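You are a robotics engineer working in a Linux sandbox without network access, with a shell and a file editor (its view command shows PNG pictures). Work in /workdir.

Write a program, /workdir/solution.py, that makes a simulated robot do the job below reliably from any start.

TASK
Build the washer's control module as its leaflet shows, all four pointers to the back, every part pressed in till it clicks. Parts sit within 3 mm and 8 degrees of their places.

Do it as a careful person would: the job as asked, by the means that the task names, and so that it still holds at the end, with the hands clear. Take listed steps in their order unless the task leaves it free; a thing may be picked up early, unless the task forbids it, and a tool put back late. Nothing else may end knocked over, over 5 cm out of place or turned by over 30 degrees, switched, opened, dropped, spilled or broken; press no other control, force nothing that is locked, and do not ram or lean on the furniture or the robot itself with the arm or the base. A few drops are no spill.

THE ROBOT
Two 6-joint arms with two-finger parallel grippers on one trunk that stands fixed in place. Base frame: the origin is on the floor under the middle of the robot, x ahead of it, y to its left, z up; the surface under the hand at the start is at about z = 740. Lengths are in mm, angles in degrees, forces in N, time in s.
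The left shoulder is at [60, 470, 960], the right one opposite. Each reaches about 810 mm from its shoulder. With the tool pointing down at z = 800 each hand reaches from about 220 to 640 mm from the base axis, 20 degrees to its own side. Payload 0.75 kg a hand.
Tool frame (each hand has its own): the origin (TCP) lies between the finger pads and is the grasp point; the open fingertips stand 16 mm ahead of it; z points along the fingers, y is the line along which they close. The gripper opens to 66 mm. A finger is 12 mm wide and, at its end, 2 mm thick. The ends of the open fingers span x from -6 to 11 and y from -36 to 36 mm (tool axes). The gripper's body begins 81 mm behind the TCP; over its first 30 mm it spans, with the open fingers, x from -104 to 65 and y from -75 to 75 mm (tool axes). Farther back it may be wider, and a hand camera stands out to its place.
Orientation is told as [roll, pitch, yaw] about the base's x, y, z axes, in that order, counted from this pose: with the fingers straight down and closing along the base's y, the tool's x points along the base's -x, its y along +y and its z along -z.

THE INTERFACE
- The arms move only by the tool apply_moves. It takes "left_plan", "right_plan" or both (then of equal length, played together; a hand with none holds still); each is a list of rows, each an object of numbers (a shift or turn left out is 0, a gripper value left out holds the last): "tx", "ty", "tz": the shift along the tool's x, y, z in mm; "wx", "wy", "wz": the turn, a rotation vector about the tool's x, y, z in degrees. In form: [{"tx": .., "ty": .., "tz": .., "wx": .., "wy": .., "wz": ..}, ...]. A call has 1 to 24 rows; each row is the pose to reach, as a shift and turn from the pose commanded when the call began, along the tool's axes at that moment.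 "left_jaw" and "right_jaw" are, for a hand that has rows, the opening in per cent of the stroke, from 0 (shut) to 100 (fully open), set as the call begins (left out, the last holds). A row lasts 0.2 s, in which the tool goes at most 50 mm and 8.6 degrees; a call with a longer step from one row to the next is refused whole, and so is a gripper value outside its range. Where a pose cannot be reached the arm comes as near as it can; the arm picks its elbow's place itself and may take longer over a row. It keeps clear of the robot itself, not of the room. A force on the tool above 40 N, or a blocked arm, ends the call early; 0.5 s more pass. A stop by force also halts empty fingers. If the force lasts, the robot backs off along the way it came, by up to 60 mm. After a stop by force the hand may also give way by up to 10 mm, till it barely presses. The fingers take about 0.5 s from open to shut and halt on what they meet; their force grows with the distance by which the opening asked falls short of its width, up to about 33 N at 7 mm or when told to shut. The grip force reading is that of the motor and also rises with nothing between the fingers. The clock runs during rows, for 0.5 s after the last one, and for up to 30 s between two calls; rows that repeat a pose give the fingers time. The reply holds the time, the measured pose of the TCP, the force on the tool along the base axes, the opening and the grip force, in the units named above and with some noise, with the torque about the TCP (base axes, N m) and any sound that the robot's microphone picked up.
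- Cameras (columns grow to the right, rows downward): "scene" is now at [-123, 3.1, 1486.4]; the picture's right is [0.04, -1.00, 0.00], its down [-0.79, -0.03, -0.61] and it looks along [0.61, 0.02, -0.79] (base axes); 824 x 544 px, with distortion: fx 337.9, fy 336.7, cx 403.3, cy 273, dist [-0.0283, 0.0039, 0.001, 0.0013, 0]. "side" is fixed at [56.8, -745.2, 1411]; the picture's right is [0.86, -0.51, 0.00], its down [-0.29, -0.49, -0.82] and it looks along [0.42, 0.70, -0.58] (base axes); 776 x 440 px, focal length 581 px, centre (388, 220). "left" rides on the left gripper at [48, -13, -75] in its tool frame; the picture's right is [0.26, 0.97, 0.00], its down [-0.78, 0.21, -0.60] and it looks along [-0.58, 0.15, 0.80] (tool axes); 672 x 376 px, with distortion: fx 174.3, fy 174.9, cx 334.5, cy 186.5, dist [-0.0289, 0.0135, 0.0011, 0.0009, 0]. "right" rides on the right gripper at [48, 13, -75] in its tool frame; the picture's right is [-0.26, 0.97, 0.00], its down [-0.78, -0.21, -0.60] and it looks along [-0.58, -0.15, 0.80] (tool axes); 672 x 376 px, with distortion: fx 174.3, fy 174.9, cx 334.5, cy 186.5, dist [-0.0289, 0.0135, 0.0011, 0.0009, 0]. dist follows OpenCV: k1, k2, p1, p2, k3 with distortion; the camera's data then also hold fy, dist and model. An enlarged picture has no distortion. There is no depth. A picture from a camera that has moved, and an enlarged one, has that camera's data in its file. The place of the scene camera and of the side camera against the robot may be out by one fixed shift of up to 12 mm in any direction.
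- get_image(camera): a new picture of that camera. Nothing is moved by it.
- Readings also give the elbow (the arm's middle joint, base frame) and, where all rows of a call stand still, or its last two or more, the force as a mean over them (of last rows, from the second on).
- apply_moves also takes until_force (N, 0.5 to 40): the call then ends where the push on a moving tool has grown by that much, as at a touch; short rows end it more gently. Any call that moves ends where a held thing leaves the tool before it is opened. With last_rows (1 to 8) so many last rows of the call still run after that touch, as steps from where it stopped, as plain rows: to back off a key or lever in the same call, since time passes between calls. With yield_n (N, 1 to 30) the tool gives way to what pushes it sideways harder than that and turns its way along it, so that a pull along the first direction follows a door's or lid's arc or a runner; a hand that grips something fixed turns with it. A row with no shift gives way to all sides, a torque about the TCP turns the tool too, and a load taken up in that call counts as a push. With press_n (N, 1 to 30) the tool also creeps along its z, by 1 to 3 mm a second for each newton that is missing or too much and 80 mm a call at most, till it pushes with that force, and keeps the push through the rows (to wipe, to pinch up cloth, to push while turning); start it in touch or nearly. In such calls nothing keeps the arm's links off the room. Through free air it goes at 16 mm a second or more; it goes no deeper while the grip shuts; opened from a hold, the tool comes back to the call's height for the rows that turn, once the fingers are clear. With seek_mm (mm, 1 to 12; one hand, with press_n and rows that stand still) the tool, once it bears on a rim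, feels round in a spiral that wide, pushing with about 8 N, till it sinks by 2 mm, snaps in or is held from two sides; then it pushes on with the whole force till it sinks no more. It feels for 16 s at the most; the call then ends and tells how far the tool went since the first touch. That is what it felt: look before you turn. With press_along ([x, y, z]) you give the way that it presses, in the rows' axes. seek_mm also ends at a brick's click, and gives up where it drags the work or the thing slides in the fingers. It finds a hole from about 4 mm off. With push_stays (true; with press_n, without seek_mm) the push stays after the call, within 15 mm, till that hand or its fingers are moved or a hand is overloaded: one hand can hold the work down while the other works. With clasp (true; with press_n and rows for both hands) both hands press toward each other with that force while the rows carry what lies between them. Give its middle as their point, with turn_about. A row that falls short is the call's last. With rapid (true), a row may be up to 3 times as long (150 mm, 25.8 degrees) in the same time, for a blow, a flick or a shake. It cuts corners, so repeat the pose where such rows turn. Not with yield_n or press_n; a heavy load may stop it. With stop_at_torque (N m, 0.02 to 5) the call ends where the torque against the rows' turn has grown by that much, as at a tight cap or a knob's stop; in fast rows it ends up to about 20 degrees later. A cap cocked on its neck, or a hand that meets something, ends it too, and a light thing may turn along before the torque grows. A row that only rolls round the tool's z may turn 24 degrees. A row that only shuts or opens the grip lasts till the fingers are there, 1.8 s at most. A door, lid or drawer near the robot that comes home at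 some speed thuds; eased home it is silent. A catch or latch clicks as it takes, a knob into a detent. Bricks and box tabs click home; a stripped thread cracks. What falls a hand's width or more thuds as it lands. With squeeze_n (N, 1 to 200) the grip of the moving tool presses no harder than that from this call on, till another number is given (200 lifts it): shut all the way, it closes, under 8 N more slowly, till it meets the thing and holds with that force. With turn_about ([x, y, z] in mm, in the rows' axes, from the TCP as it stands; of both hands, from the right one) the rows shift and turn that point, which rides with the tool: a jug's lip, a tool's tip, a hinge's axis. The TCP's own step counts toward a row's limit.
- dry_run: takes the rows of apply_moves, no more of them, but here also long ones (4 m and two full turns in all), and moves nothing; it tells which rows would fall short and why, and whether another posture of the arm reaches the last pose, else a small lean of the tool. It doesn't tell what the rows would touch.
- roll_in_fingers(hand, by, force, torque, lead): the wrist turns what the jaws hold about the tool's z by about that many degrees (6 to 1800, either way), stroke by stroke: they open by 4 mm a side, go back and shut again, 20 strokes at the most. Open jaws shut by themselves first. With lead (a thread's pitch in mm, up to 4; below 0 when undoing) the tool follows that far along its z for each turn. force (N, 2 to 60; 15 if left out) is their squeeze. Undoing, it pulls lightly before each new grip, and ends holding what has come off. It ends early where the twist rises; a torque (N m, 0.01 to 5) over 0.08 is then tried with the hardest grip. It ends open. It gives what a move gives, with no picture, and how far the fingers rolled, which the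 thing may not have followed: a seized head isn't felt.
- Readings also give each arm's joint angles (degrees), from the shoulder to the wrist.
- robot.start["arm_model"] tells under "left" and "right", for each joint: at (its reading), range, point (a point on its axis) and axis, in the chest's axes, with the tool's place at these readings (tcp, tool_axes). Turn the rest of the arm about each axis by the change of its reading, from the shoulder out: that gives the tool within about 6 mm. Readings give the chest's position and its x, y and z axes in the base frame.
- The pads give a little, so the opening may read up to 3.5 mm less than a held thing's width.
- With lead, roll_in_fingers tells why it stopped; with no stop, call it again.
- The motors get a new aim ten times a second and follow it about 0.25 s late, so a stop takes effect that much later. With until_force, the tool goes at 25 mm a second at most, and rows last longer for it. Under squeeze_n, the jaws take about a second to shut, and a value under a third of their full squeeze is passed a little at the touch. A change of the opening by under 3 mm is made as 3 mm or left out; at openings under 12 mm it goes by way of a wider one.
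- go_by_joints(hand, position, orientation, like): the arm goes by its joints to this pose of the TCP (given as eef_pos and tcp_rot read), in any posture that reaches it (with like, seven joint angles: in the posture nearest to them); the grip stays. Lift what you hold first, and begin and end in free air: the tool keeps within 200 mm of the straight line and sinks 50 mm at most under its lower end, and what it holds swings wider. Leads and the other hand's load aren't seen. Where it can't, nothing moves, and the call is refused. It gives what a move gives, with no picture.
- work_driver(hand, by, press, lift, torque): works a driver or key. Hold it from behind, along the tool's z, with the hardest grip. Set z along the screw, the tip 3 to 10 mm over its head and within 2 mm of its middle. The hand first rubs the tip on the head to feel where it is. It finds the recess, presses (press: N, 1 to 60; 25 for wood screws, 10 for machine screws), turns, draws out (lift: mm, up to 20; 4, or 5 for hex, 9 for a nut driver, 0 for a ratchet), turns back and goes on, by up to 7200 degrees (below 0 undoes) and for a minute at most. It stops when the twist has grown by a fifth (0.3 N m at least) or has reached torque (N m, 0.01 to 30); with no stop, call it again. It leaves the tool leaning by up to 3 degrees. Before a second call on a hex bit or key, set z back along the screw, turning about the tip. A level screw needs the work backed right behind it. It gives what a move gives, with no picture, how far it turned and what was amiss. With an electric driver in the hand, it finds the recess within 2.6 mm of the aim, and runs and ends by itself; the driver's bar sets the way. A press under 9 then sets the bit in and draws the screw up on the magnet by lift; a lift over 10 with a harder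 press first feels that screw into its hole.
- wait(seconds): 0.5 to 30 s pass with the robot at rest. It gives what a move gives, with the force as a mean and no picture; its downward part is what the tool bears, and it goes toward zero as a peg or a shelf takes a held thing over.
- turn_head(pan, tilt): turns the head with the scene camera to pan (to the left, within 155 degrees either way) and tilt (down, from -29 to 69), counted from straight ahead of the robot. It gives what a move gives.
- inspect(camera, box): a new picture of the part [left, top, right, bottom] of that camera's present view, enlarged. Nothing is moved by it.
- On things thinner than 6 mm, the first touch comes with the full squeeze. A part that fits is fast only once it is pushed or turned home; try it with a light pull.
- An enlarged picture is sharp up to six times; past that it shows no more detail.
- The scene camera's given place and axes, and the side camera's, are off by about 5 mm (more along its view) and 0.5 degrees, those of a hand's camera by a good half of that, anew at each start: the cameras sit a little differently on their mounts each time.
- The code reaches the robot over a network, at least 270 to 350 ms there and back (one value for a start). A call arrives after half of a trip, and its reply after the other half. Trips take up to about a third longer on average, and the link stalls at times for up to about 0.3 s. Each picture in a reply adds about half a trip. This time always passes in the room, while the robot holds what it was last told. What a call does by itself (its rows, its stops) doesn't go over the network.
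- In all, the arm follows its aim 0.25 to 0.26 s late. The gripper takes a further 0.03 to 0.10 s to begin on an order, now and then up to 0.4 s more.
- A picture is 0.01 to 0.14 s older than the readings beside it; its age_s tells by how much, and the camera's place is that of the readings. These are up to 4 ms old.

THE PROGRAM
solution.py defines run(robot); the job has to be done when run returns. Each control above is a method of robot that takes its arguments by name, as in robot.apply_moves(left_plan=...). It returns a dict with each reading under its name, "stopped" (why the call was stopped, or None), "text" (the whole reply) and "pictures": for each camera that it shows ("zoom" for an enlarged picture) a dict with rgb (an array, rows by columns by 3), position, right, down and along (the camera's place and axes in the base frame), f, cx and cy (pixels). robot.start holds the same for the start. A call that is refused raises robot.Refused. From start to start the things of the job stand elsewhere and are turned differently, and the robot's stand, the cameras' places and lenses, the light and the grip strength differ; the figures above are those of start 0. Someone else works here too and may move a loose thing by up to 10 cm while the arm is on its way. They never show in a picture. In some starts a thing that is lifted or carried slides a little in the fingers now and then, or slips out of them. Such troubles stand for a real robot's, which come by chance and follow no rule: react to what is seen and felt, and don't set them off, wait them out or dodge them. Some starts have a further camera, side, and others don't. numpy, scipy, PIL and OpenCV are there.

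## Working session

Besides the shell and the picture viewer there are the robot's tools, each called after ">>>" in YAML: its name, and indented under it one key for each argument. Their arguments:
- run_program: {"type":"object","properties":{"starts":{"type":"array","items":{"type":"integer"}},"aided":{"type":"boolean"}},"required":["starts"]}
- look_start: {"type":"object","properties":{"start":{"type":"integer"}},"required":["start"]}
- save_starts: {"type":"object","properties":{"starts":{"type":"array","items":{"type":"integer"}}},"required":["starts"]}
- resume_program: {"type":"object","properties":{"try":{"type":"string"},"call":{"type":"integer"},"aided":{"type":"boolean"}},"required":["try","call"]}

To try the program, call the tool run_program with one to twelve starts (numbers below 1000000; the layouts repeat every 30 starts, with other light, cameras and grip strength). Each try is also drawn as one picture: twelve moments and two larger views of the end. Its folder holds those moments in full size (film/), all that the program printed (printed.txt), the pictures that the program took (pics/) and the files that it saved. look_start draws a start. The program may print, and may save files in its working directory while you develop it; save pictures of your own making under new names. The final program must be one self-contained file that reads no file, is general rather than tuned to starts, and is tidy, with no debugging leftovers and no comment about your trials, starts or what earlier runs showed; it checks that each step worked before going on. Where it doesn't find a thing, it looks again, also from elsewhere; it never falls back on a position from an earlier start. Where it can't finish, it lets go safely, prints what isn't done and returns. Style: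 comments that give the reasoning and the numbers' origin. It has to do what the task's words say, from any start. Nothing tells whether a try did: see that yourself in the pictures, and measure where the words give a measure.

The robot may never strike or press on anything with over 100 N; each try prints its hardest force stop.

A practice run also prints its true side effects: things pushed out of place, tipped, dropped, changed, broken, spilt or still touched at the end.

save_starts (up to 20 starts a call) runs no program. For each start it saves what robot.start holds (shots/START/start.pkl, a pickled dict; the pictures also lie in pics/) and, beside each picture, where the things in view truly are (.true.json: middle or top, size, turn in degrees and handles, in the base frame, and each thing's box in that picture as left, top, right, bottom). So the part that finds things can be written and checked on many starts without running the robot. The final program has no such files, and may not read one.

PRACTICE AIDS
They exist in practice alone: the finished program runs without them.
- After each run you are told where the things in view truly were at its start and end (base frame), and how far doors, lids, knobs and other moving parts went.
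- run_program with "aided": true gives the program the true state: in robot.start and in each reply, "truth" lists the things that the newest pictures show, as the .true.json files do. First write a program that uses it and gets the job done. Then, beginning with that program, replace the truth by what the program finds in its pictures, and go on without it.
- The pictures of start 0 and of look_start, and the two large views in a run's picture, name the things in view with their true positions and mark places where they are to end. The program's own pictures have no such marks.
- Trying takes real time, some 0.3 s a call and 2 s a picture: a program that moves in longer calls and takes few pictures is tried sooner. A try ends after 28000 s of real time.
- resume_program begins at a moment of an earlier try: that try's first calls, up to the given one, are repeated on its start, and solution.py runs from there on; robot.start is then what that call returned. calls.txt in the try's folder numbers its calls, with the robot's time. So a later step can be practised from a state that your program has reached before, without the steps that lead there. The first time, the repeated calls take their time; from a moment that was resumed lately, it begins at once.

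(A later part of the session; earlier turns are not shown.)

```bash
cd /workdir; ls; wc -l src/*.py xdev.py; cat mk.sh
```

```text
__pycache__
all.txt
ba.py
ba2.py
cache
cal.py
cal2.py
cal3.py
core.py
dev.py
exp.py
exp2.py
exp3.py
exp3b.py
exp3c.py
exp4.py
exp_a.py
exp_b.py
fr.py
grip.py
jid.py
jid2.py
jid3.py
lst.py
meas.py
mk.sh
mont.py
nest.py
nest2.py
pics
runs
shots
solution.py
src
src_ctx3
src_ctx5
start0
tmp
truth.py
v.py
x_setup.py
xdev.py
    83 src/a_geo.py
   102 src/b_shape.py
   233 src/c_models.py
   281 src/d_view.py
   315 src/e_arm.py
   189 src/f_bench.py
   430 src/g_parts.py
   250 src/h_plan.py
   359 src/i_hands.py
   281 src/j_job.py
   102 xdev.py
  2625 total
#!/bin/bash
# experiment build: all src pieces + dev helpers + given experiment file
cat src/[a-y]_*.py xdev.py "$@" > solution.py; python -m py_compile solution.py
```

```bash
cd /workdir; cat src/a_geo.py src/c_models.py
```

```text
import collections
import functools
import itertools

import cv2
import numpy as np
from scipy.optimize import least_squares
from scipy.spatial import ConvexHull
from scipy.spatial.transform import Rotation

# ---------------------------------------------------------------------------------------------
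# Poses. All are 4 x 4 matrices, in mm; angles are in degrees unless a name says otherwise.
# ---------------------------------------------------------------------------------------------

EX, EY, EZ = np.eye(3)
TOOL_DOWN = np.diag([-1.0, 1.0, -1.0])  # the tool's axes at roll, pitch and yaw 0


def unit(v):
    v = np.asarray(v, float)
    return v / np.maximum(np.linalg.norm(v, axis=-1, keepdims=True), 1e-12)


def rot(vector):
    """The rotation matrix of a rotation vector."""
    return cv2.Rodrigues(np.radians(np.asarray(vector, float)))[0]


def turn_of(matrix):
    """The rotation vector of a rotation matrix or pose."""
    return np.degrees(Rotation.from_matrix(matrix[:3, :3]).as_rotvec())


def pose(rotation=None, place=(0, 0, 0)):
    T = np.eye(4)
    if rotation is not None:
        T[:3, :3] = rotation
    T[:3, 3] = place
    return T


def shift(x, y=0.0, z=0.0):
    return pose(None, x if np.ndim(x) else (x, y, z))


def spin(angle):
    return pose(rot(EZ * angle))


def inverse(T):
    return pose(T[:3, :3].T, -T[:3, :3].T @ T[:3, 3])


def apply(T, points):
    return np.asarray(points, float) @ T[:3, :3].T + T[:3, 3]


def nudge(six):
    """The pose of a small motion: three shifts, then a rotation vector."""
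    return pose(rot(six[3:]), six[:3])


def motion_of(T):
    return np.r_[T[:3, 3], turn_of(T)]


def angle_between(a, b):
    return np.degrees(np.arccos(np.clip(unit(a) @ unit(b), -1, 1)))


def heading(v):
    return np.degrees(np.arctan2(v[1], v[0]))


def wrap(angle):
    return (angle + 180.0) % 360.0 - 180.0


def distance(A, B):
    """How far apart two poses are: mm and degrees."""
    return np.linalg.norm(A[:3, 3] - B[:3, 3]), np.linalg.norm(turn_of(inverse(A) @ B))


# ---------------------------------------------------------------------------------------------
# The things of the job. Their sizes were measured in close pictures; where they are is found anew
# in each run. Every thing has X to the back, Y to the left and Z up when it is built in.
# ---------------------------------------------------------------------------------------------

class Kind:
    """A kind of thing. Handles are the boxes on it, as (middle, size), that the fingers may take.

    A loose part's origin is the middle of the face that comes to rest on its seat."""

    def __init__(self, name, shape, handles, entry, pins=0.0, pitch=0.0, ups=(EZ,), round=False):
        self.name, self.shape, self.pins, self.pitch, self.round = name, shape, pins, pitch, round
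        self.entry = entry  # how far above its seat it begins to engage
        self.turns = [np.eye(4), spin(180)] if pins else [np.eye(4)]  # these look and fit alike
        self.handles = [(np.array(middle, float), np.array(size, float)) for middle, size in handles]
        self.height = self.handles[0][0][2] + self.handles[0][1][2] / 2
        self.middle = np.array([0, 0, self.height / 2])
        self.radius = np.linalg.norm(shape.corners - self.middle, axis=1).max()
        self.colours = list(dict.fromkeys(solid[2] for solid in shape.solids))
        self.colour = self.colours[0]
        edges = shape.edges[shape.edges[:, 13] == 0]
        self.probes = np.unique(np.round(np.vstack(  # points all over it, about 3 mm apart
            [np.linspace(e[0:3], e[3:6], int(np.linalg.norm(e[3:6] - e[0:3]) / 3) + 2)
             + e[12] * (e[6:9] + e[9:12]) * 0.8 for e in edges]), 1), axis=0)
        self.area = ConvexHull(shape.corners[shape.corners[:, 2] >= 0]).area / 4  # mean silhouette
        # How it can rest on a flat top, by the axis that then points up; the usual way first.
        self.rests = [pose(Rotation.align_vectors([EZ], [up])[0].as_matrix()) for up in ups]

    def resting(self, rest, yaw, x, y, level):
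        """Its pose with its middle over (x, y) when it rests on a level."""
        T = spin(yaw) @ self.rests[rest] @ shift(-self.middle)
        return shift(x, y, level - apply(T, self.shape.corners)[:, 2].min()) @ T


def knob_kind(name, width, height=18.5):
    shape, r = Shape(), width / 2
    shape.cone(0, 0, 0, height - 1.2, r, r - 0.2, "white", 32, (0.3, 0.5))
    shape.cone(0, 0, height - 1.2, height, r - 0.2, r - 1.3, "white", 32, (0, 1))
    shape.box(0.475 * r, 0, height, height + 0.3, 0.83 * r, 2.2, "red")  # the pointer
    shape.cone(0, 0, -0.1, 0, 3.5, 3.5, "black", 8, weight=0)            # the hole for the shaft
    return Kind(name, shape, [((0, 0, height / 2), (width, width, height))], 14.3,
                ups=(EZ, -EZ, EX), round=True)


def plug_kind(name, colour, size, pins=7.0, pitch=7.0, radius=0.8):
    """A box on two blades."""
    shape, (length, width, height) = Shape(), size
    foot, ups, blade = 0.0, [EX, EY, -EZ], (4.5 if pitch < 8 else 5.5)
    if name == "clip":  # its plate makes it lean when it lies
        foot, ups = 3.0, [unit((0, 1, -0.085)), unit((1, 0, -0.48)), -EZ]
        shape.box(0, 0, 0, foot, 26, 14, colour, radius)
    shape.box(0, 0, max(foot - 1, 0), height, length, width, colour, radius)
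    if name == "display":  # it can stand on its blades, and its digits tell which face is the top
        ups.insert(0, EZ)
        shape.box(0, 0, height, height + 0.1, 9, 14, "red", weight=0)
    for y in (-pitch / 2, pitch / 2):
        tip = rectangle(0, y, -pins, blade / 2, 0.5)
        shape.box(0, y, 2 - pins, 0, blade, 1.2, "brass", weight=0.5)
        shape.solid(np.r_[rectangle(0, y, 2 - pins, blade, 1.2), tip], "brass")
        shape.outline(tip, -EZ, 0.5)
    handles = [((0, 0, (foot + height) / 2), (length, width, height - foot))]
    if name == "clip":  # the pads may reach over the edges of its plate
        handles.append(((0, 0, foot / 2), (26, 14, 12)))
    return Kind(name, shape, handles, pins, pins, pitch, ups)


KINDS = {kind.name: kind for kind in (
    plug_kind("clip", "cream", (12, 11, 17), radius=0.6),
    plug_kind("black relay", "black", (16, 20, 20), 8, 10),
    plug_kind("blue relay", "blue", (16, 20, 20), 8, 10),
    plug_kind("jumper", "red", (12, 15, 15)),
    plug_kind("fuse", "orange", (10, 15, 17)),
    plug_kind("display", "black", (20, 28, 13), 8, 12),
    plug_kind("green key", "green", (13, 18, 11), radius=1.8),
    plug_kind("yellow key", "yellow", (13, 18, 11), radius=1.8),
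    plug_kind("blue key", "blue", (13, 18, 11), radius=1.8),
    knob_kind("dial", 38),
    knob_kind("knob", 21))}

BOARD_THICKNESS = 1.7
RIB_TOP = 14.0  # the housing's origin is on the mat, a board's in the middle of its upper face
BOARD_PLACES = {"main board": shift(37, 0, RIB_TOP + BOARD_THICKNESS),
                "knob board": shift(-37, 0, RIB_TOP + BOARD_THICKNESS)}

# The leaflet's steps 3 to 7: the part, what carries its socket, and its seat on that.
STEPS = (
    (("clip", "housing", (0, 62, 16.1)), ("clip", "housing", (0, -62, 16.1))),
    (("blue relay", "main board", (6, 30, 10.5)), ("blue relay", "main board", (6, -30, 10.5)),
     ("black relay", "main board", (6, 58, 10.5)), ("black relay", "main board", (6, -58, 10.5))),
    (("jumper", "main board", (-14, 78, 10.5)), ("fuse", "main board", (14, -78, 10.5))),
    (("green key", "knob board", (-14, -16, 9.5)), ("yellow key", "knob board", (-14, -44, 9.5)),
     ("blue key", "knob board", (-14, -72, 9.5)), ("display", "knob board", (2, 16, 10.5))),
    (("knob", "knob board", (13, -44, 6)), ("knob", "knob board", (13, -16, 6)),
     ("knob", "knob board", (13, -72, 6)), ("dial", "knob board", (2, 56, 6))))
SOCKET_WIDTHS = {"relay": 20, "display": 21, "key": 14.1, "jumper": 15, "fuse": 15, "clip": 15}


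def add_sockets(shape, carrier, floor):
    for name, on, (x, y, top) in itertools.chain(*STEPS):
        kind = KINDS[name]
        if on == carrier and kind.round:
            shape.box(x, y, 0, 6, 13, 13, "grey", 0.3)
            shape.cone(x, y, 6, 19.1, 3, 3, "grey", 12, (0.5, 0.5))
            shape.cone(x, y, 19.1, 20.3, 3, 1.9, "grey", 12, (0, 1))
        elif on == carrier:
            width = SOCKET_WIDTHS[name.split()[-1]]
            shape.box(x, y, floor, top, width, width, "white" if name == "clip" else kind.colour)
            for side in (-0.5, 0.5):
                shape.outline(rectangle(x, y + side * kind.pitch, top, width * 0.12 + 4.7, 1.7),
                              weight=0.4)


def housing_shape():
    shape, length, width, floor, rim, wall = Shape(), 144.2, 196.2, 6.2, 11.1, 3.1
    shape.box(0, 0, 0, floor, length - 1, width - 1, "white", weight=0)
    for side in (-1, 1):
        shape.box(side * (length - wall) / 2, 0, 0, rim, wall, width, "white", weight=0)
        shape.box(0, side * (width - wall) / 2, 0, rim, length, wall, "white", weight=0)
        shape.box(side * 37, 92, floor, rim + 0.05, 32, 5.9, "cream" if side > 0 else "green")
        for y in (-62, 0, 62):
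            shape.box(side * 37, y, floor, RIB_TOP, 48, 6, "white")
    for z, inset, face, weight in ((rim, 0, EZ, 1), (3.4, 0, -EZ, 0.3),
                                   (rim, 2 * wall, EZ, 1), (floor, 2 * wall, -EZ, 0.5)):
        ring = rectangle(0, 0, z, length - inset, width - inset)
        for k, outward in enumerate((-EY, EX, EY, -EX)):
            shape.line(ring[k], ring[(k + 1) % 4], -outward if inset else outward, face,
                       weight=weight)
    for x, y in ((54, 80), (20, -80), (-54, 80), (-38, -84)):  # the posts for the boards' holes
        shape.cone(x, y, floor, RIB_TOP, 4.5, 4.5, "white", 16, (0.3, 1))
        shape.cone(x, y, RIB_TOP, 19.8, 2.25, 2.25, "white", 10, (0, 0))
        shape.cone(x, y, 19.8, 22.6, 2.25, 0.3, "white", 10, (0, 0))
    add_sockets(shape, "housing", floor)
    return shape


def board_shape(name):
    shape, main = Shape(), name == "main board"
    shape.box(0, 0, -BOARD_THICKNESS, 0, 54, 176, "cream" if main else "green")
    for x, y in ((17, 80), (-17, -80)) if main else ((-17, 80), (-1, -84)):
        shape.outline(circle(x, y, 0, 2.6))
    add_sockets(shape, name, 0)
    if main:  # the transformer with its coil, and two capacitors
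        shape.box(0, 0, 0, 22, 26, 22, "black", 0.4)
        shape.box(0, 0, 2.7, 19, 30.4, 12.3, "yellow", 1.5)
        for y in (-40, 40):
            shape.cone(-20.8, y, 0, 9.8, 4, 4, "blue", 12)
    return shape


# The tray's origin is on its mat, in the middle between the rails, where the housing lies.
MAT_BACK, MAT_FRONT, MAT_SIDE, MAT_HEIGHT = 99.0, -217.0, 356.0, 11.0
# The nests in which plugs can stand: the middle of the top, and the pitch of the blades that fit.
NESTS = [((x, y, 9.7 if pitch > 7 else 8.8), pitch) for x, row in (
    (-58.8, {315: 10, 260: 12, 205: 10, 150: 10}),
    (-114.0, {315: 7, 260: 10, 205: 7, 150: 7, -150: 7, -205: 7, -260: 7, -315: 7}))
    for y, pitch in row.items()]
STAND_PLACES = {"main board": shift(36, 230, 10 + BOARD_THICKNESS),
                "knob board": shift(36, -230, 10 + BOARD_THICKNESS), "housing": shift(0.9)}


def tray_shape():
    shape, x, length = Shape(), (MAT_BACK + MAT_FRONT) / 2, MAT_BACK - MAT_FRONT
    shape.box(x, 0, -MAT_HEIGHT, 0, length + 4, 2 * MAT_SIDE + 4, "mat", weight=0)
    shape.outline(rectangle(x, 0, 0, length + 0.3, 2 * MAT_SIDE - 0.6))
    shape.box(-206, 286, 0, 0.1, 14.5, 120.5, "cream", weight=0)  # the label
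    for side in (-1, 1):
        shape.box(x, side * 364.1, -5, 19.8, length + 3, 12.8, "wood", 1.0)
        for y in (175, 285):
            shape.box(36, side * y, 0, 10, 60, 7.8, "wood")
    for (x, y, top), pitch in NESTS:
        length, width = 14.7 if pitch > 7 else 13.7, pitch + 11.1
        shape.box(x, y, 0, top, length, width, "wood", weight=0.6)
        shape.outline(rectangle(x, y, top, length - 8.2, width - 8.2), weight=0.6)
    return shape


TRAY = tray_shape()
# The boards are taken by the transformer or a socket, the housing by a clip's socket or a rib.
CARRIERS = {kind.name: kind for kind in (
    Kind("housing", housing_shape(), [((0, y, 11.2), (15, 15, 9.8)) for y in (-62, 62)]
         + [((-50, y, 10.1), (22, 6, 7.8)) for y in (-62, 0, 62)], 0.0),
    Kind("main board", board_shape("main board"), [((0, 0, 11), (26, 22, 22))], 8.6),
    Kind("knob board", board_shape("knob board"), [((2, 16, 5.25), (21, 21, 10.5))]
         + [((-14, y, 4.75), (14.1, 14.1, 9.5)) for y in (-16, -44)], 8.6))}

TIP = np.array([3.0, 0.0, 15.5])  # the middle between the fingers' ends, in the tool's axes
TIP_WIDTH = 10.0


def finger_section(back, opening):
    """The corners of the finger on the +y side, so far back from its end."""
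    x = (TIP[0] - TIP_WIDTH / 2 - 0.458 * back, TIP[0] + TIP_WIDTH / 2 + 0.25 * back)
    y = (opening / 2 + 0.08 * back, opening / 2 + 1.3 + 0.49 * back)
    return np.array([(x[i], y[j], TIP[2] - back) for i, j in ((0, 0), (1, 0), (1, 1), (0, 1))])


def fingers_shape(opening):
    shape = Shape()
    near, far, root = (finger_section(back, opening) for back in (0, 60, 0))
    root = far * (1, 1, 0) + (0, 0, -80)
    for side in (-1, 1):
        for a, b in ((near, far), (far, root)):
            shape.solid(np.r_[a, b] * (1, side, 1), "black")
    return shape


# The boxes of the gripper's body: the fingers' rail, the hand camera, the block opposite to it.
HAND_BOXES = (((-38, -77, -102), (30, 77, -78)), ((44, -26, -91), (62, 26, -73)),
              ((-120, -24, -142), (-70, 24, -98)))


def hand_outline():
    """Points on the shut hand, densest at the fingertips, and which way each moves as it opens."""
    finger, body = [], []
    for back in (0, 2, 4.5, 7, 10, 13, 17, 22, 28, 35, 43, 52, 60):
        section = finger_section(back, 0)
        for a, b in zip(section, np.roll(section, -1, 0)):
            count = int(np.linalg.norm(b - a) / (3.4 + 0.16 * back)) + 1
            finger += list(a + np.arange(count)[:, None] / count * (b - a))
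    for low, high in HAND_BOXES:
        xs, ys = (np.linspace(low[k], high[k], int((high[k] - low[k]) / 14) + 2) for k in (0, 1))
        body += [(x, y, high[2]) for x in xs[[0, -1]] for y in ys]
        body += [(x, y, high[2]) for x in xs[1:-1] for y in ys[[0, -1]]]
        body += [(x, y, low[2]) for x in xs[[0, -1]] for y in ys[[0, -1]]]
    sides = np.repeat([1.0, -1.0, 0.0], [len(finger), len(finger), len(body)])
    return np.vstack([finger, np.multiply(finger, (1, -1, 1)), body]), sides


HAND_POINTS, HAND_SIDES = hand_outline()


def hand_points(opening):
    return HAND_POINTS + np.outer(HAND_SIDES, EY) * opening / 2
```

```bash
cd /workdir; cat src/e_arm.py
```

```text
# ---------------------------------------------------------------------------------------------
# The arms: kinematics, what their readings are out by, and moves that allow for their friction.
# ---------------------------------------------------------------------------------------------

class Trouble(Exception):
    """A step did not go as planned; the job looks again and goes on from what it sees."""


# Link lengths and joint ranges as robot.start["arm_model"] gives them, less a margin of 6 degrees.
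UPPER_ARM, ELBOW_OFFSET, FOREARM, HAND = 300.0, 59.55, 300.0, 200.0
JOINT_LOW = np.array([-169, -98, 8, -169, -99, -169.0])
JOINT_HIGH = np.array([169, 64, 172, 169, 120, 169.0])
LINK_TO_TOOL = np.array([[0, 0, 1.0], [0, 1, 0], [-1, 0, 0]])
HAND_BULK = np.array([corner for box in HAND_BOXES + (((-25, -25, -230), (25, 25, -170)),)
                      for corner in itertools.product(*zip(*box))], float)
JOINT_GIVE = np.array([0.3, 0.2, 0.2, 0.5, 0.25, 0.5])  # degrees per N m, measured by pressing
STROKE = 66.0
ROW_STEP, ROW_TURN = 46.0, 8.0  # a little under what one row may do


def about(axis, angles):
    """Rotation matrices about the x, y or z axis, for an array of angles."""
    c, s = np.cos(np.radians(angles)), np.sin(np.radians(angles))
    R = np.zeros(np.shape(angles) + (3, 3))
    i, j = (axis + 1) % 3, (axis + 2) % 3
    R[..., axis, axis], R[..., i, i], R[..., j, j], R[..., j, i], R[..., i, j] = 1, c, c, s, -s
    return R


def between(A, B, count):
    """Poses on the straight way from A to B, B included."""
    way = turn_of(inverse(A) @ B)
    return [pose(A[:3, :3] @ rot(way * k / count), A[:3, 3] + (B[:3, 3] - A[:3, 3]) * k / count)
            for k in range(1, count + 1)]


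def rows_needed(A, B, step=ROW_STEP, turn=ROW_TURN):
    length, angle = distance(A, B)
    return int(max(length / step, angle / turn)) + 1


class Arm:
    """One arm. Joint angles and poses are the true ones unless they are called read or aimed."""

    def __init__(self, robot, name):
        self.robot, self.name, self.side = robot, name, (1 if name == "right" else -1)
        model = robot.start["arm_model"][name]
        self.shoulder = np.array(robot.start["chest position"]).round() + model["point"][1]
        self.offsets = np.zeros(6)  # true less read joint angles
        self.base = np.eye(4)       # the arm's true stand against its given one
        self.mount = np.eye(4)      # the camera's true place against its given one, in tool axes
        self.picture = robot.start["pictures"][name]
        self.clicks = 0             # how often something was heard to snap in
        self.take(robot.start)
        self.camera = inverse(self.given_pose(self.read)) @ View(self.picture).T
        self.aim = self.given_pose(self.read)
        self.white = np.full(3, 200.0)  # how white looks to its camera
        self.learnt = np.zeros((2, 6))  # what the lag is out by, turning backward and forward
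        self.load = 0.0                 # the weight in the fingers, in N
        self.limit = np.inf             # the x that the hand's body stays before as it travels

    # Kinematics

    def forward(self, q):
        return self.base @ self.given_pose(q)

    def joints(self, T):
        return self.given_joints(inverse(self.base) @ T)

    def given_pose(self, q):
        """The tool's pose as the robot reckons it."""
        q, s = np.asarray(q, float), self.side
        R = about(2, s * q[0]) @ about(1, q[1])
        place = self.shoulder + R @ (ELBOW_OFFSET, 0, UPPER_ARM)
        R = R @ about(1, q[2] - 90)
        place = place + R[:, 0] * FOREARM
        R = R @ about(0, s * q[3]) @ about(1, q[4]) @ about(0, s * q[5])
        return pose(R @ LINK_TO_TOOL, place + R[:, 0] * HAND)

    def given_joints(self, T):
        """The joint angles of one pose or many, elbow up and wrist bent down; NaN out of reach."""
        wrist = T[..., :3, 3] - HAND * T[..., :3, 2] - self.shoulder
        waist = np.degrees(np.arctan2(wrist[..., 1], wrist[..., 0]))
        upper, skew = np.hypot(UPPER_ARM, ELBOW_OFFSET), np.degrees(np.arctan2(ELBOW_OFFSET,
                                                                              UPPER_ARM))
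        cosine = ((wrist ** 2).sum(-1) - upper ** 2 - FOREARM ** 2) / (2 * upper * FOREARM)
        bend = np.arccos(np.where(np.abs(cosine) < 1, cosine, np.nan))
        lean = np.degrees(np.arctan2(np.hypot(wrist[..., 0], wrist[..., 1]), wrist[..., 2])
                          - np.arctan2(FOREARM * np.sin(bend), upper + FOREARM * np.cos(bend)))
        forearm = about(2, waist) @ about(1, lean + np.degrees(bend) - 90)
        M = np.swapaxes(forearm, -1, -2) @ T[..., :3, :3] @ LINK_TO_TOOL.T
        return np.stack([self.side * waist, lean - skew, np.degrees(bend) + skew,
                         self.side * np.degrees(np.arctan2(M[..., 1, 0], -M[..., 2, 0])),
                         np.degrees(np.arccos(M[..., 0, 0].clip(-1, 1))),
                         self.side * np.degrees(np.arctan2(M[..., 0, 1], M[..., 0, 2]))], -1)

    def strain(self, T):
        """0 for an easy pose, more toward a straight elbow or wrist, infinite out of reach."""
        q = self.joints(T)
        read = q - self.offsets
        with np.errstate(invalid="ignore"):
            fits = ((read > JOINT_LOW) & (read < JOINT_HIGH)).all(-1)
            fits &= (q[..., 2] > 29) & (q[..., 4] > 12) & (np.abs(q[..., 3]) < 115)
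        # The robot keeps its hands off its own stand, which dry runs show to reach to about
        # x = 180 and z = 830, and off the arm's foot.
        bulk = np.einsum("...ij,kj->...ki", T[..., :3, :3], HAND_BULK) + T[..., None, :3, 3]
        fits &= ~(((bulk[..., 0] < 200) & (bulk[..., 2] < 855))
                  | (np.linalg.norm((bulk - self.shoulder)[..., :2], axis=-1) < 130)).any(-1)
        cost = ((48 - q[..., 2]).clip(0) / 14) ** 2 + ((30 - q[..., 4]).clip(0) / 14) ** 2 \
            + ((np.abs(q[..., 3]) - 70).clip(0) / 35) ** 2
        return np.where(fits, cost, np.inf)

    def jacobian(self, q):
        """The TCP's shift (mm) and turn (degrees) in base axes for a degree of each joint."""
        T = self.forward(q)
        moved = [self.forward(q + 0.01 * step) for step in np.eye(6)]
        return 100 * np.array([np.r_[M[:3, 3] - T[:3, 3], turn_of(M @ inverse(T))]
                               for M in moved]).T

    def torques(self, q):
        """Each joint's torque, in N m, that pushes the TCP down with 1 N."""
        return -self.jacobian(q)[2] * 180 / np.pi / 1000

    def lag(self, q, way):
        """Aim less reading of joints that turn backward (-1) or forward (1), or rest easy (0).

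        Weight bends the joints, and friction gives each a play in which it sticks. For the shoulder
        both grow with the wrist's reach. The figures are fitted to aims and readings in free air."""
        lean, bend = np.radians(q[1:3])
        reach = (ELBOW_OFFSET * np.cos(lean) + UPPER_ARM * np.sin(lean)
                 + FOREARM * np.sin(lean + bend)) / 1000
        middle = self.learnt.mean(0) + (0, -0.3 - 2.2 * reach, -0.45, 0, 0.1, 0)
        play = (self.learnt[1] - self.learnt[0]) / 2 \
            + (0.15, 0.4 + 1.5 * reach, 0.48, 0.13, 0.27, 0.13)
        sag = JOINT_GIVE * self.torques(q) * self.load if self.load else 0
        return middle + play * way - sag

    def aim_at(self, q, way=0.0):
        return self.given_pose(q - self.offsets + self.lag(q, way))

    # Readings

    def take(self, reply):
        self.reply = reply
        self.clicks += "snap" in reply.get("text", "")
        turn = Rotation.from_euler("xyz", reply[self.name + "_tcp_rot"], degrees=True).as_matrix()
        self.read = self.given_joints(pose(turn @ TOOL_DOWN, reply[self.name + "_eef_pos"]))
        if np.isnan(self.read).any():
            self.read = np.delete(reply[self.name + "_joint angles"], 2)
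        self.opening = reply[self.name + "_opening"]
        self.force = np.array(reply[self.name + "_contact_force"], float)

    @property
    def q(self):
        return self.read + self.offsets

    @property
    def T(self):
        return self.forward(self.q)

    def look(self, point, size):
        """An enlarged picture that spans size mm, top to bottom, around a point."""
        eye = self.eye(self.read)
        view = View(self.robot.inspect(camera=self.name, box=zoom_box(
            self.picture, apply(inverse(eye), point), size))["pictures"]["zoom"])
        # The picture's own pose is a millimetre off the readings, so these alone are used.
        view.read, view.opening, view.white = self.read, self.opening, self.white
        self.locate(view)
        return view

    def eye(self, read):
        return self.forward(read + self.offsets) @ self.mount @ self.camera

    def locate(self, view):
        """Gives a picture of this hand's camera its true pose, and the fingers that stand in it."""
        view.tool, view.T = self.forward(view.read + self.offsets), self.eye(view.read)
        view.covers = [(fingers_shape(view.opening), view.tool, 1.5)]

    # Moves

    def play(self, aims, opening=None):
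        """Sends aimed poses as rows, in as few calls as may be. The opening is in mm."""
        if np.isnan(aims).any():
            raise Trouble(f"the {self.name} arm's way leads out of its reach")
        rows = []
        for before, aim in zip([self.aim, *aims], aims):
            rows += between(before, aim, rows_needed(before, aim))
        while rows:
            back = inverse(self.aim)
            count = next((k for k, row in enumerate(rows[:24]) if
                          k and np.linalg.norm(turn_of(back @ row)) > 160), min(len(rows), 24))
            plan = {self.name + "_plan": [
                dict(zip(("tx", "ty", "tz", "wx", "wy", "wz"), motion_of(back @ row).tolist()))
                for row in rows[:count]]}
            if opening is not None:
                plan[self.name + "_jaw"] = float(np.clip(100 * opening / STROKE, 0, 100))
            self.take(self.robot.apply_moves(**plan))
            self.aim, rows = rows[count - 1], rows[count:]
            if self.reply["stopped"]:
                self.aim = self.aim_at(self.q)
                raise Trouble(f"the {self.name} arm was stopped: {self.reply['stopped']}")

    def follow(self, path, opening=None, learn=True):
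        """Goes through a list of joint angles, and learns from where the arm comes to rest.

        The slack is taken up first, so that all joints start together. At the end the aim returns
        to the middle of the play: otherwise the joints would creep on."""
        steps = np.diff([self.q, *path], axis=0)
        ways = (steps / 0.06).clip(-1, 1)
        aims = [self.aim_at(q, way) for q, way in zip([self.q, *path], [ways[0], *ways])]
        self.play(aims + aims[-1:] * 2 + [self.aim_at(path[-1])], opening)
        print("      follow", len(aims), (self.forward(path[-1]) - self.T)[:3, 3], path[-1] - self.q, ways[-1])  # DEV
        if distance(self.forward(path[-1]), self.T)[0] > 20:
            raise Trouble(f"the {self.name} arm fell short")
        if learn and not self.load:
            miss = (path[-1] - self.q).clip(-0.5, 0.5)
            self.learnt += 0.1 * miss * [steps[-1] < -0.3, steps[-1] > 0.3]

    def line(self, start, end, step=40.0):
        """The joint angles along the straight way between two poses."""
        return list(self.joints(np.array(between(start, end, rows_needed(start, end, step, 7.0)))))

    def glide(self, T, step=40.0, opening=None, learn=True):
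        self.follow(self.line(self.T, T, step), opening, learn)

    def settle(self, T, point=TIP, tolerance=(0.7, 0.7, 0.9), tries=6):
        """Corrects until a point that rides with the tool is where the pose T has it.

        Each move errs by some tenths of a millimetre, so this may take a few."""
        extra = np.zeros(6)
        for attempt in range(tries + 1):
            miss = apply(T, point) - apply(self.T, point)
            print("      settle", miss, round(distance(T, self.T)[1], 2))  # DEV
            close = np.linalg.norm(miss / tolerance) < 1 and distance(T, self.T)[1] < 1.0
            if close or attempt == tries:
                return close
            # Keep the small turn that the tool has: then fewer joints have to reverse.
            turned = self.T if distance(T, self.T)[1] < 0.6 else T
            goal = self.joints(shift(apply(T, point) - apply(turned, point)) @ turned)
            way = ((goal - self.q) / 0.06).clip(-1, 1)
            self.play([self.aim_at(goal + extra, way)] * 3 + [self.aim_at(goal + extra)])
            extra = 0.7 * extra + 0.3 * (goal - self.q).clip(-0.4, 0.4)

    def cleared(self, T, height):
        """A pose raised until the whole hand is above a height, and drawn back from the limit."""
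        bulk = apply(T, HAND_BULK)
        lowest = min(bulk[:, 2].min(), apply(T, TIP)[2])
        return shift(min(self.limit - bulk[:, 0].max(), 0), 0, max(height - lowest, 0)) @ T

    def travel(self, T, height, opening=None):
        """Goes up until the hand is above a height, over to a pose, and down to it."""
        here = self.T
        start, end = self.cleared(here, height), self.cleared(T, height)
        first, last = self.joints(start), self.joints(end)
        if np.isnan(first + last).any():
            raise Trouble(f"the {self.name} arm cannot rise far enough")
        path = self.line(here, start) if distance(here, start)[0] > 1 else []
        # Between the two, the joints turn evenly and the hand is raised where that makes it dip.
        count = max(rows_needed(start, end, 38.0, 7.0), int(np.abs(last - first).max() / 9) + 1)
        for k in range(1, count + 1):
            q = first + (last - first) * k / count
            raised = self.joints(self.cleared(self.forward(q), height))
            path.append(raised if np.abs(raised - q).max() < 30 else q)
        if distance(end, T)[0] > 1:
            path += self.line(end, T, 25.0)
        self.follow(path, opening)

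    def jump(self, T):
        """Goes to a pose in free air by the robot's own means, which makes the aim known again."""
        angles = Rotation.from_matrix(T[:3, :3] @ TOOL_DOWN).as_euler("xyz", degrees=True)
        self.take(self.robot.go_by_joints(hand=self.name, position=T[:3, 3].tolist(),
                                          orientation=angles.tolist(),
                                          like=np.insert(self.given_joints(T), 2, 0).tolist()))
        self.aim = T

    def pushing(self, q, force, aside=(0.0, 0.0)):
        """The aim that pushes down with a force from the joint angles q, or from beside them.

        The joints give like springs, so each is aimed ahead by what its share of the force needs.
        Aiming the tool straight down instead would push sideways nearly as hard. Only the shoulder
        has to overcome its friction; the other joints stay in the middle of their play."""
        step = np.linalg.solve(self.jacobian(q), np.r_[aside, 0, 0, 0, 0])
        way = (step / 0.06).clip(-1, 1)
        way[1] = 1
        return self.aim_at(q + step + JOINT_GIVE * self.torques(q) * force, way)

    def arc(self):
        """How the fingertips move, for each mm that they sink, if only the shoulder turns."""
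        swing = self.jacobian(self.q)[:, 1]
        way = swing[:3] + np.cross(np.radians(swing[3:]), self.T[:3, :3] @ TIP)
        return way / -way[2], 1 / -way[2]

    def dip(self, depth):
        """Sinks by the shoulder alone. The other joints stay stuck, so that none of them errs."""
        alone = np.eye(6)[1]
        q, turn = self.q, alone * depth * self.arc()[1]
        self.play([self.aim_at(q + turn * share, alone) for share in (0, 0.5, 1, 1, 1)])

    def relax(self, opening=None, rows=2):
        """Rests where it is, pushing on nothing, and sets the opening meanwhile."""
        self.play([self.aim_at(self.q)] * rows, opening)


def zoom_box(picture, point, size):
    """The box in a camera's plain picture that spans size mm around a point in its axes."""
    height, width = picture["rgb"].shape[:2]
    flat = point[:2] / max(point[2], 1.0)
    k1, k2 = picture["dist"][:2] if picture.get("dist") is not None else (0, 0)
    square = min(flat @ flat, 4.0)
    centre = flat * (1 + k1 * square + k2 * square ** 2) * picture["f"] \
        + (picture["cx"], picture["cy"])
    span = size * picture["f"] * np.linalg.norm(point) / max(point[2], 1.0) ** 2
    half = np.array([width, height]) / 2 * np.clip(span / height, 1 / 6, 0.9)
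    centre = np.clip(centre, half, np.array([width, height]) - half)
    return np.r_[centre - half, centre + half].round().astype(int).tolist()
```

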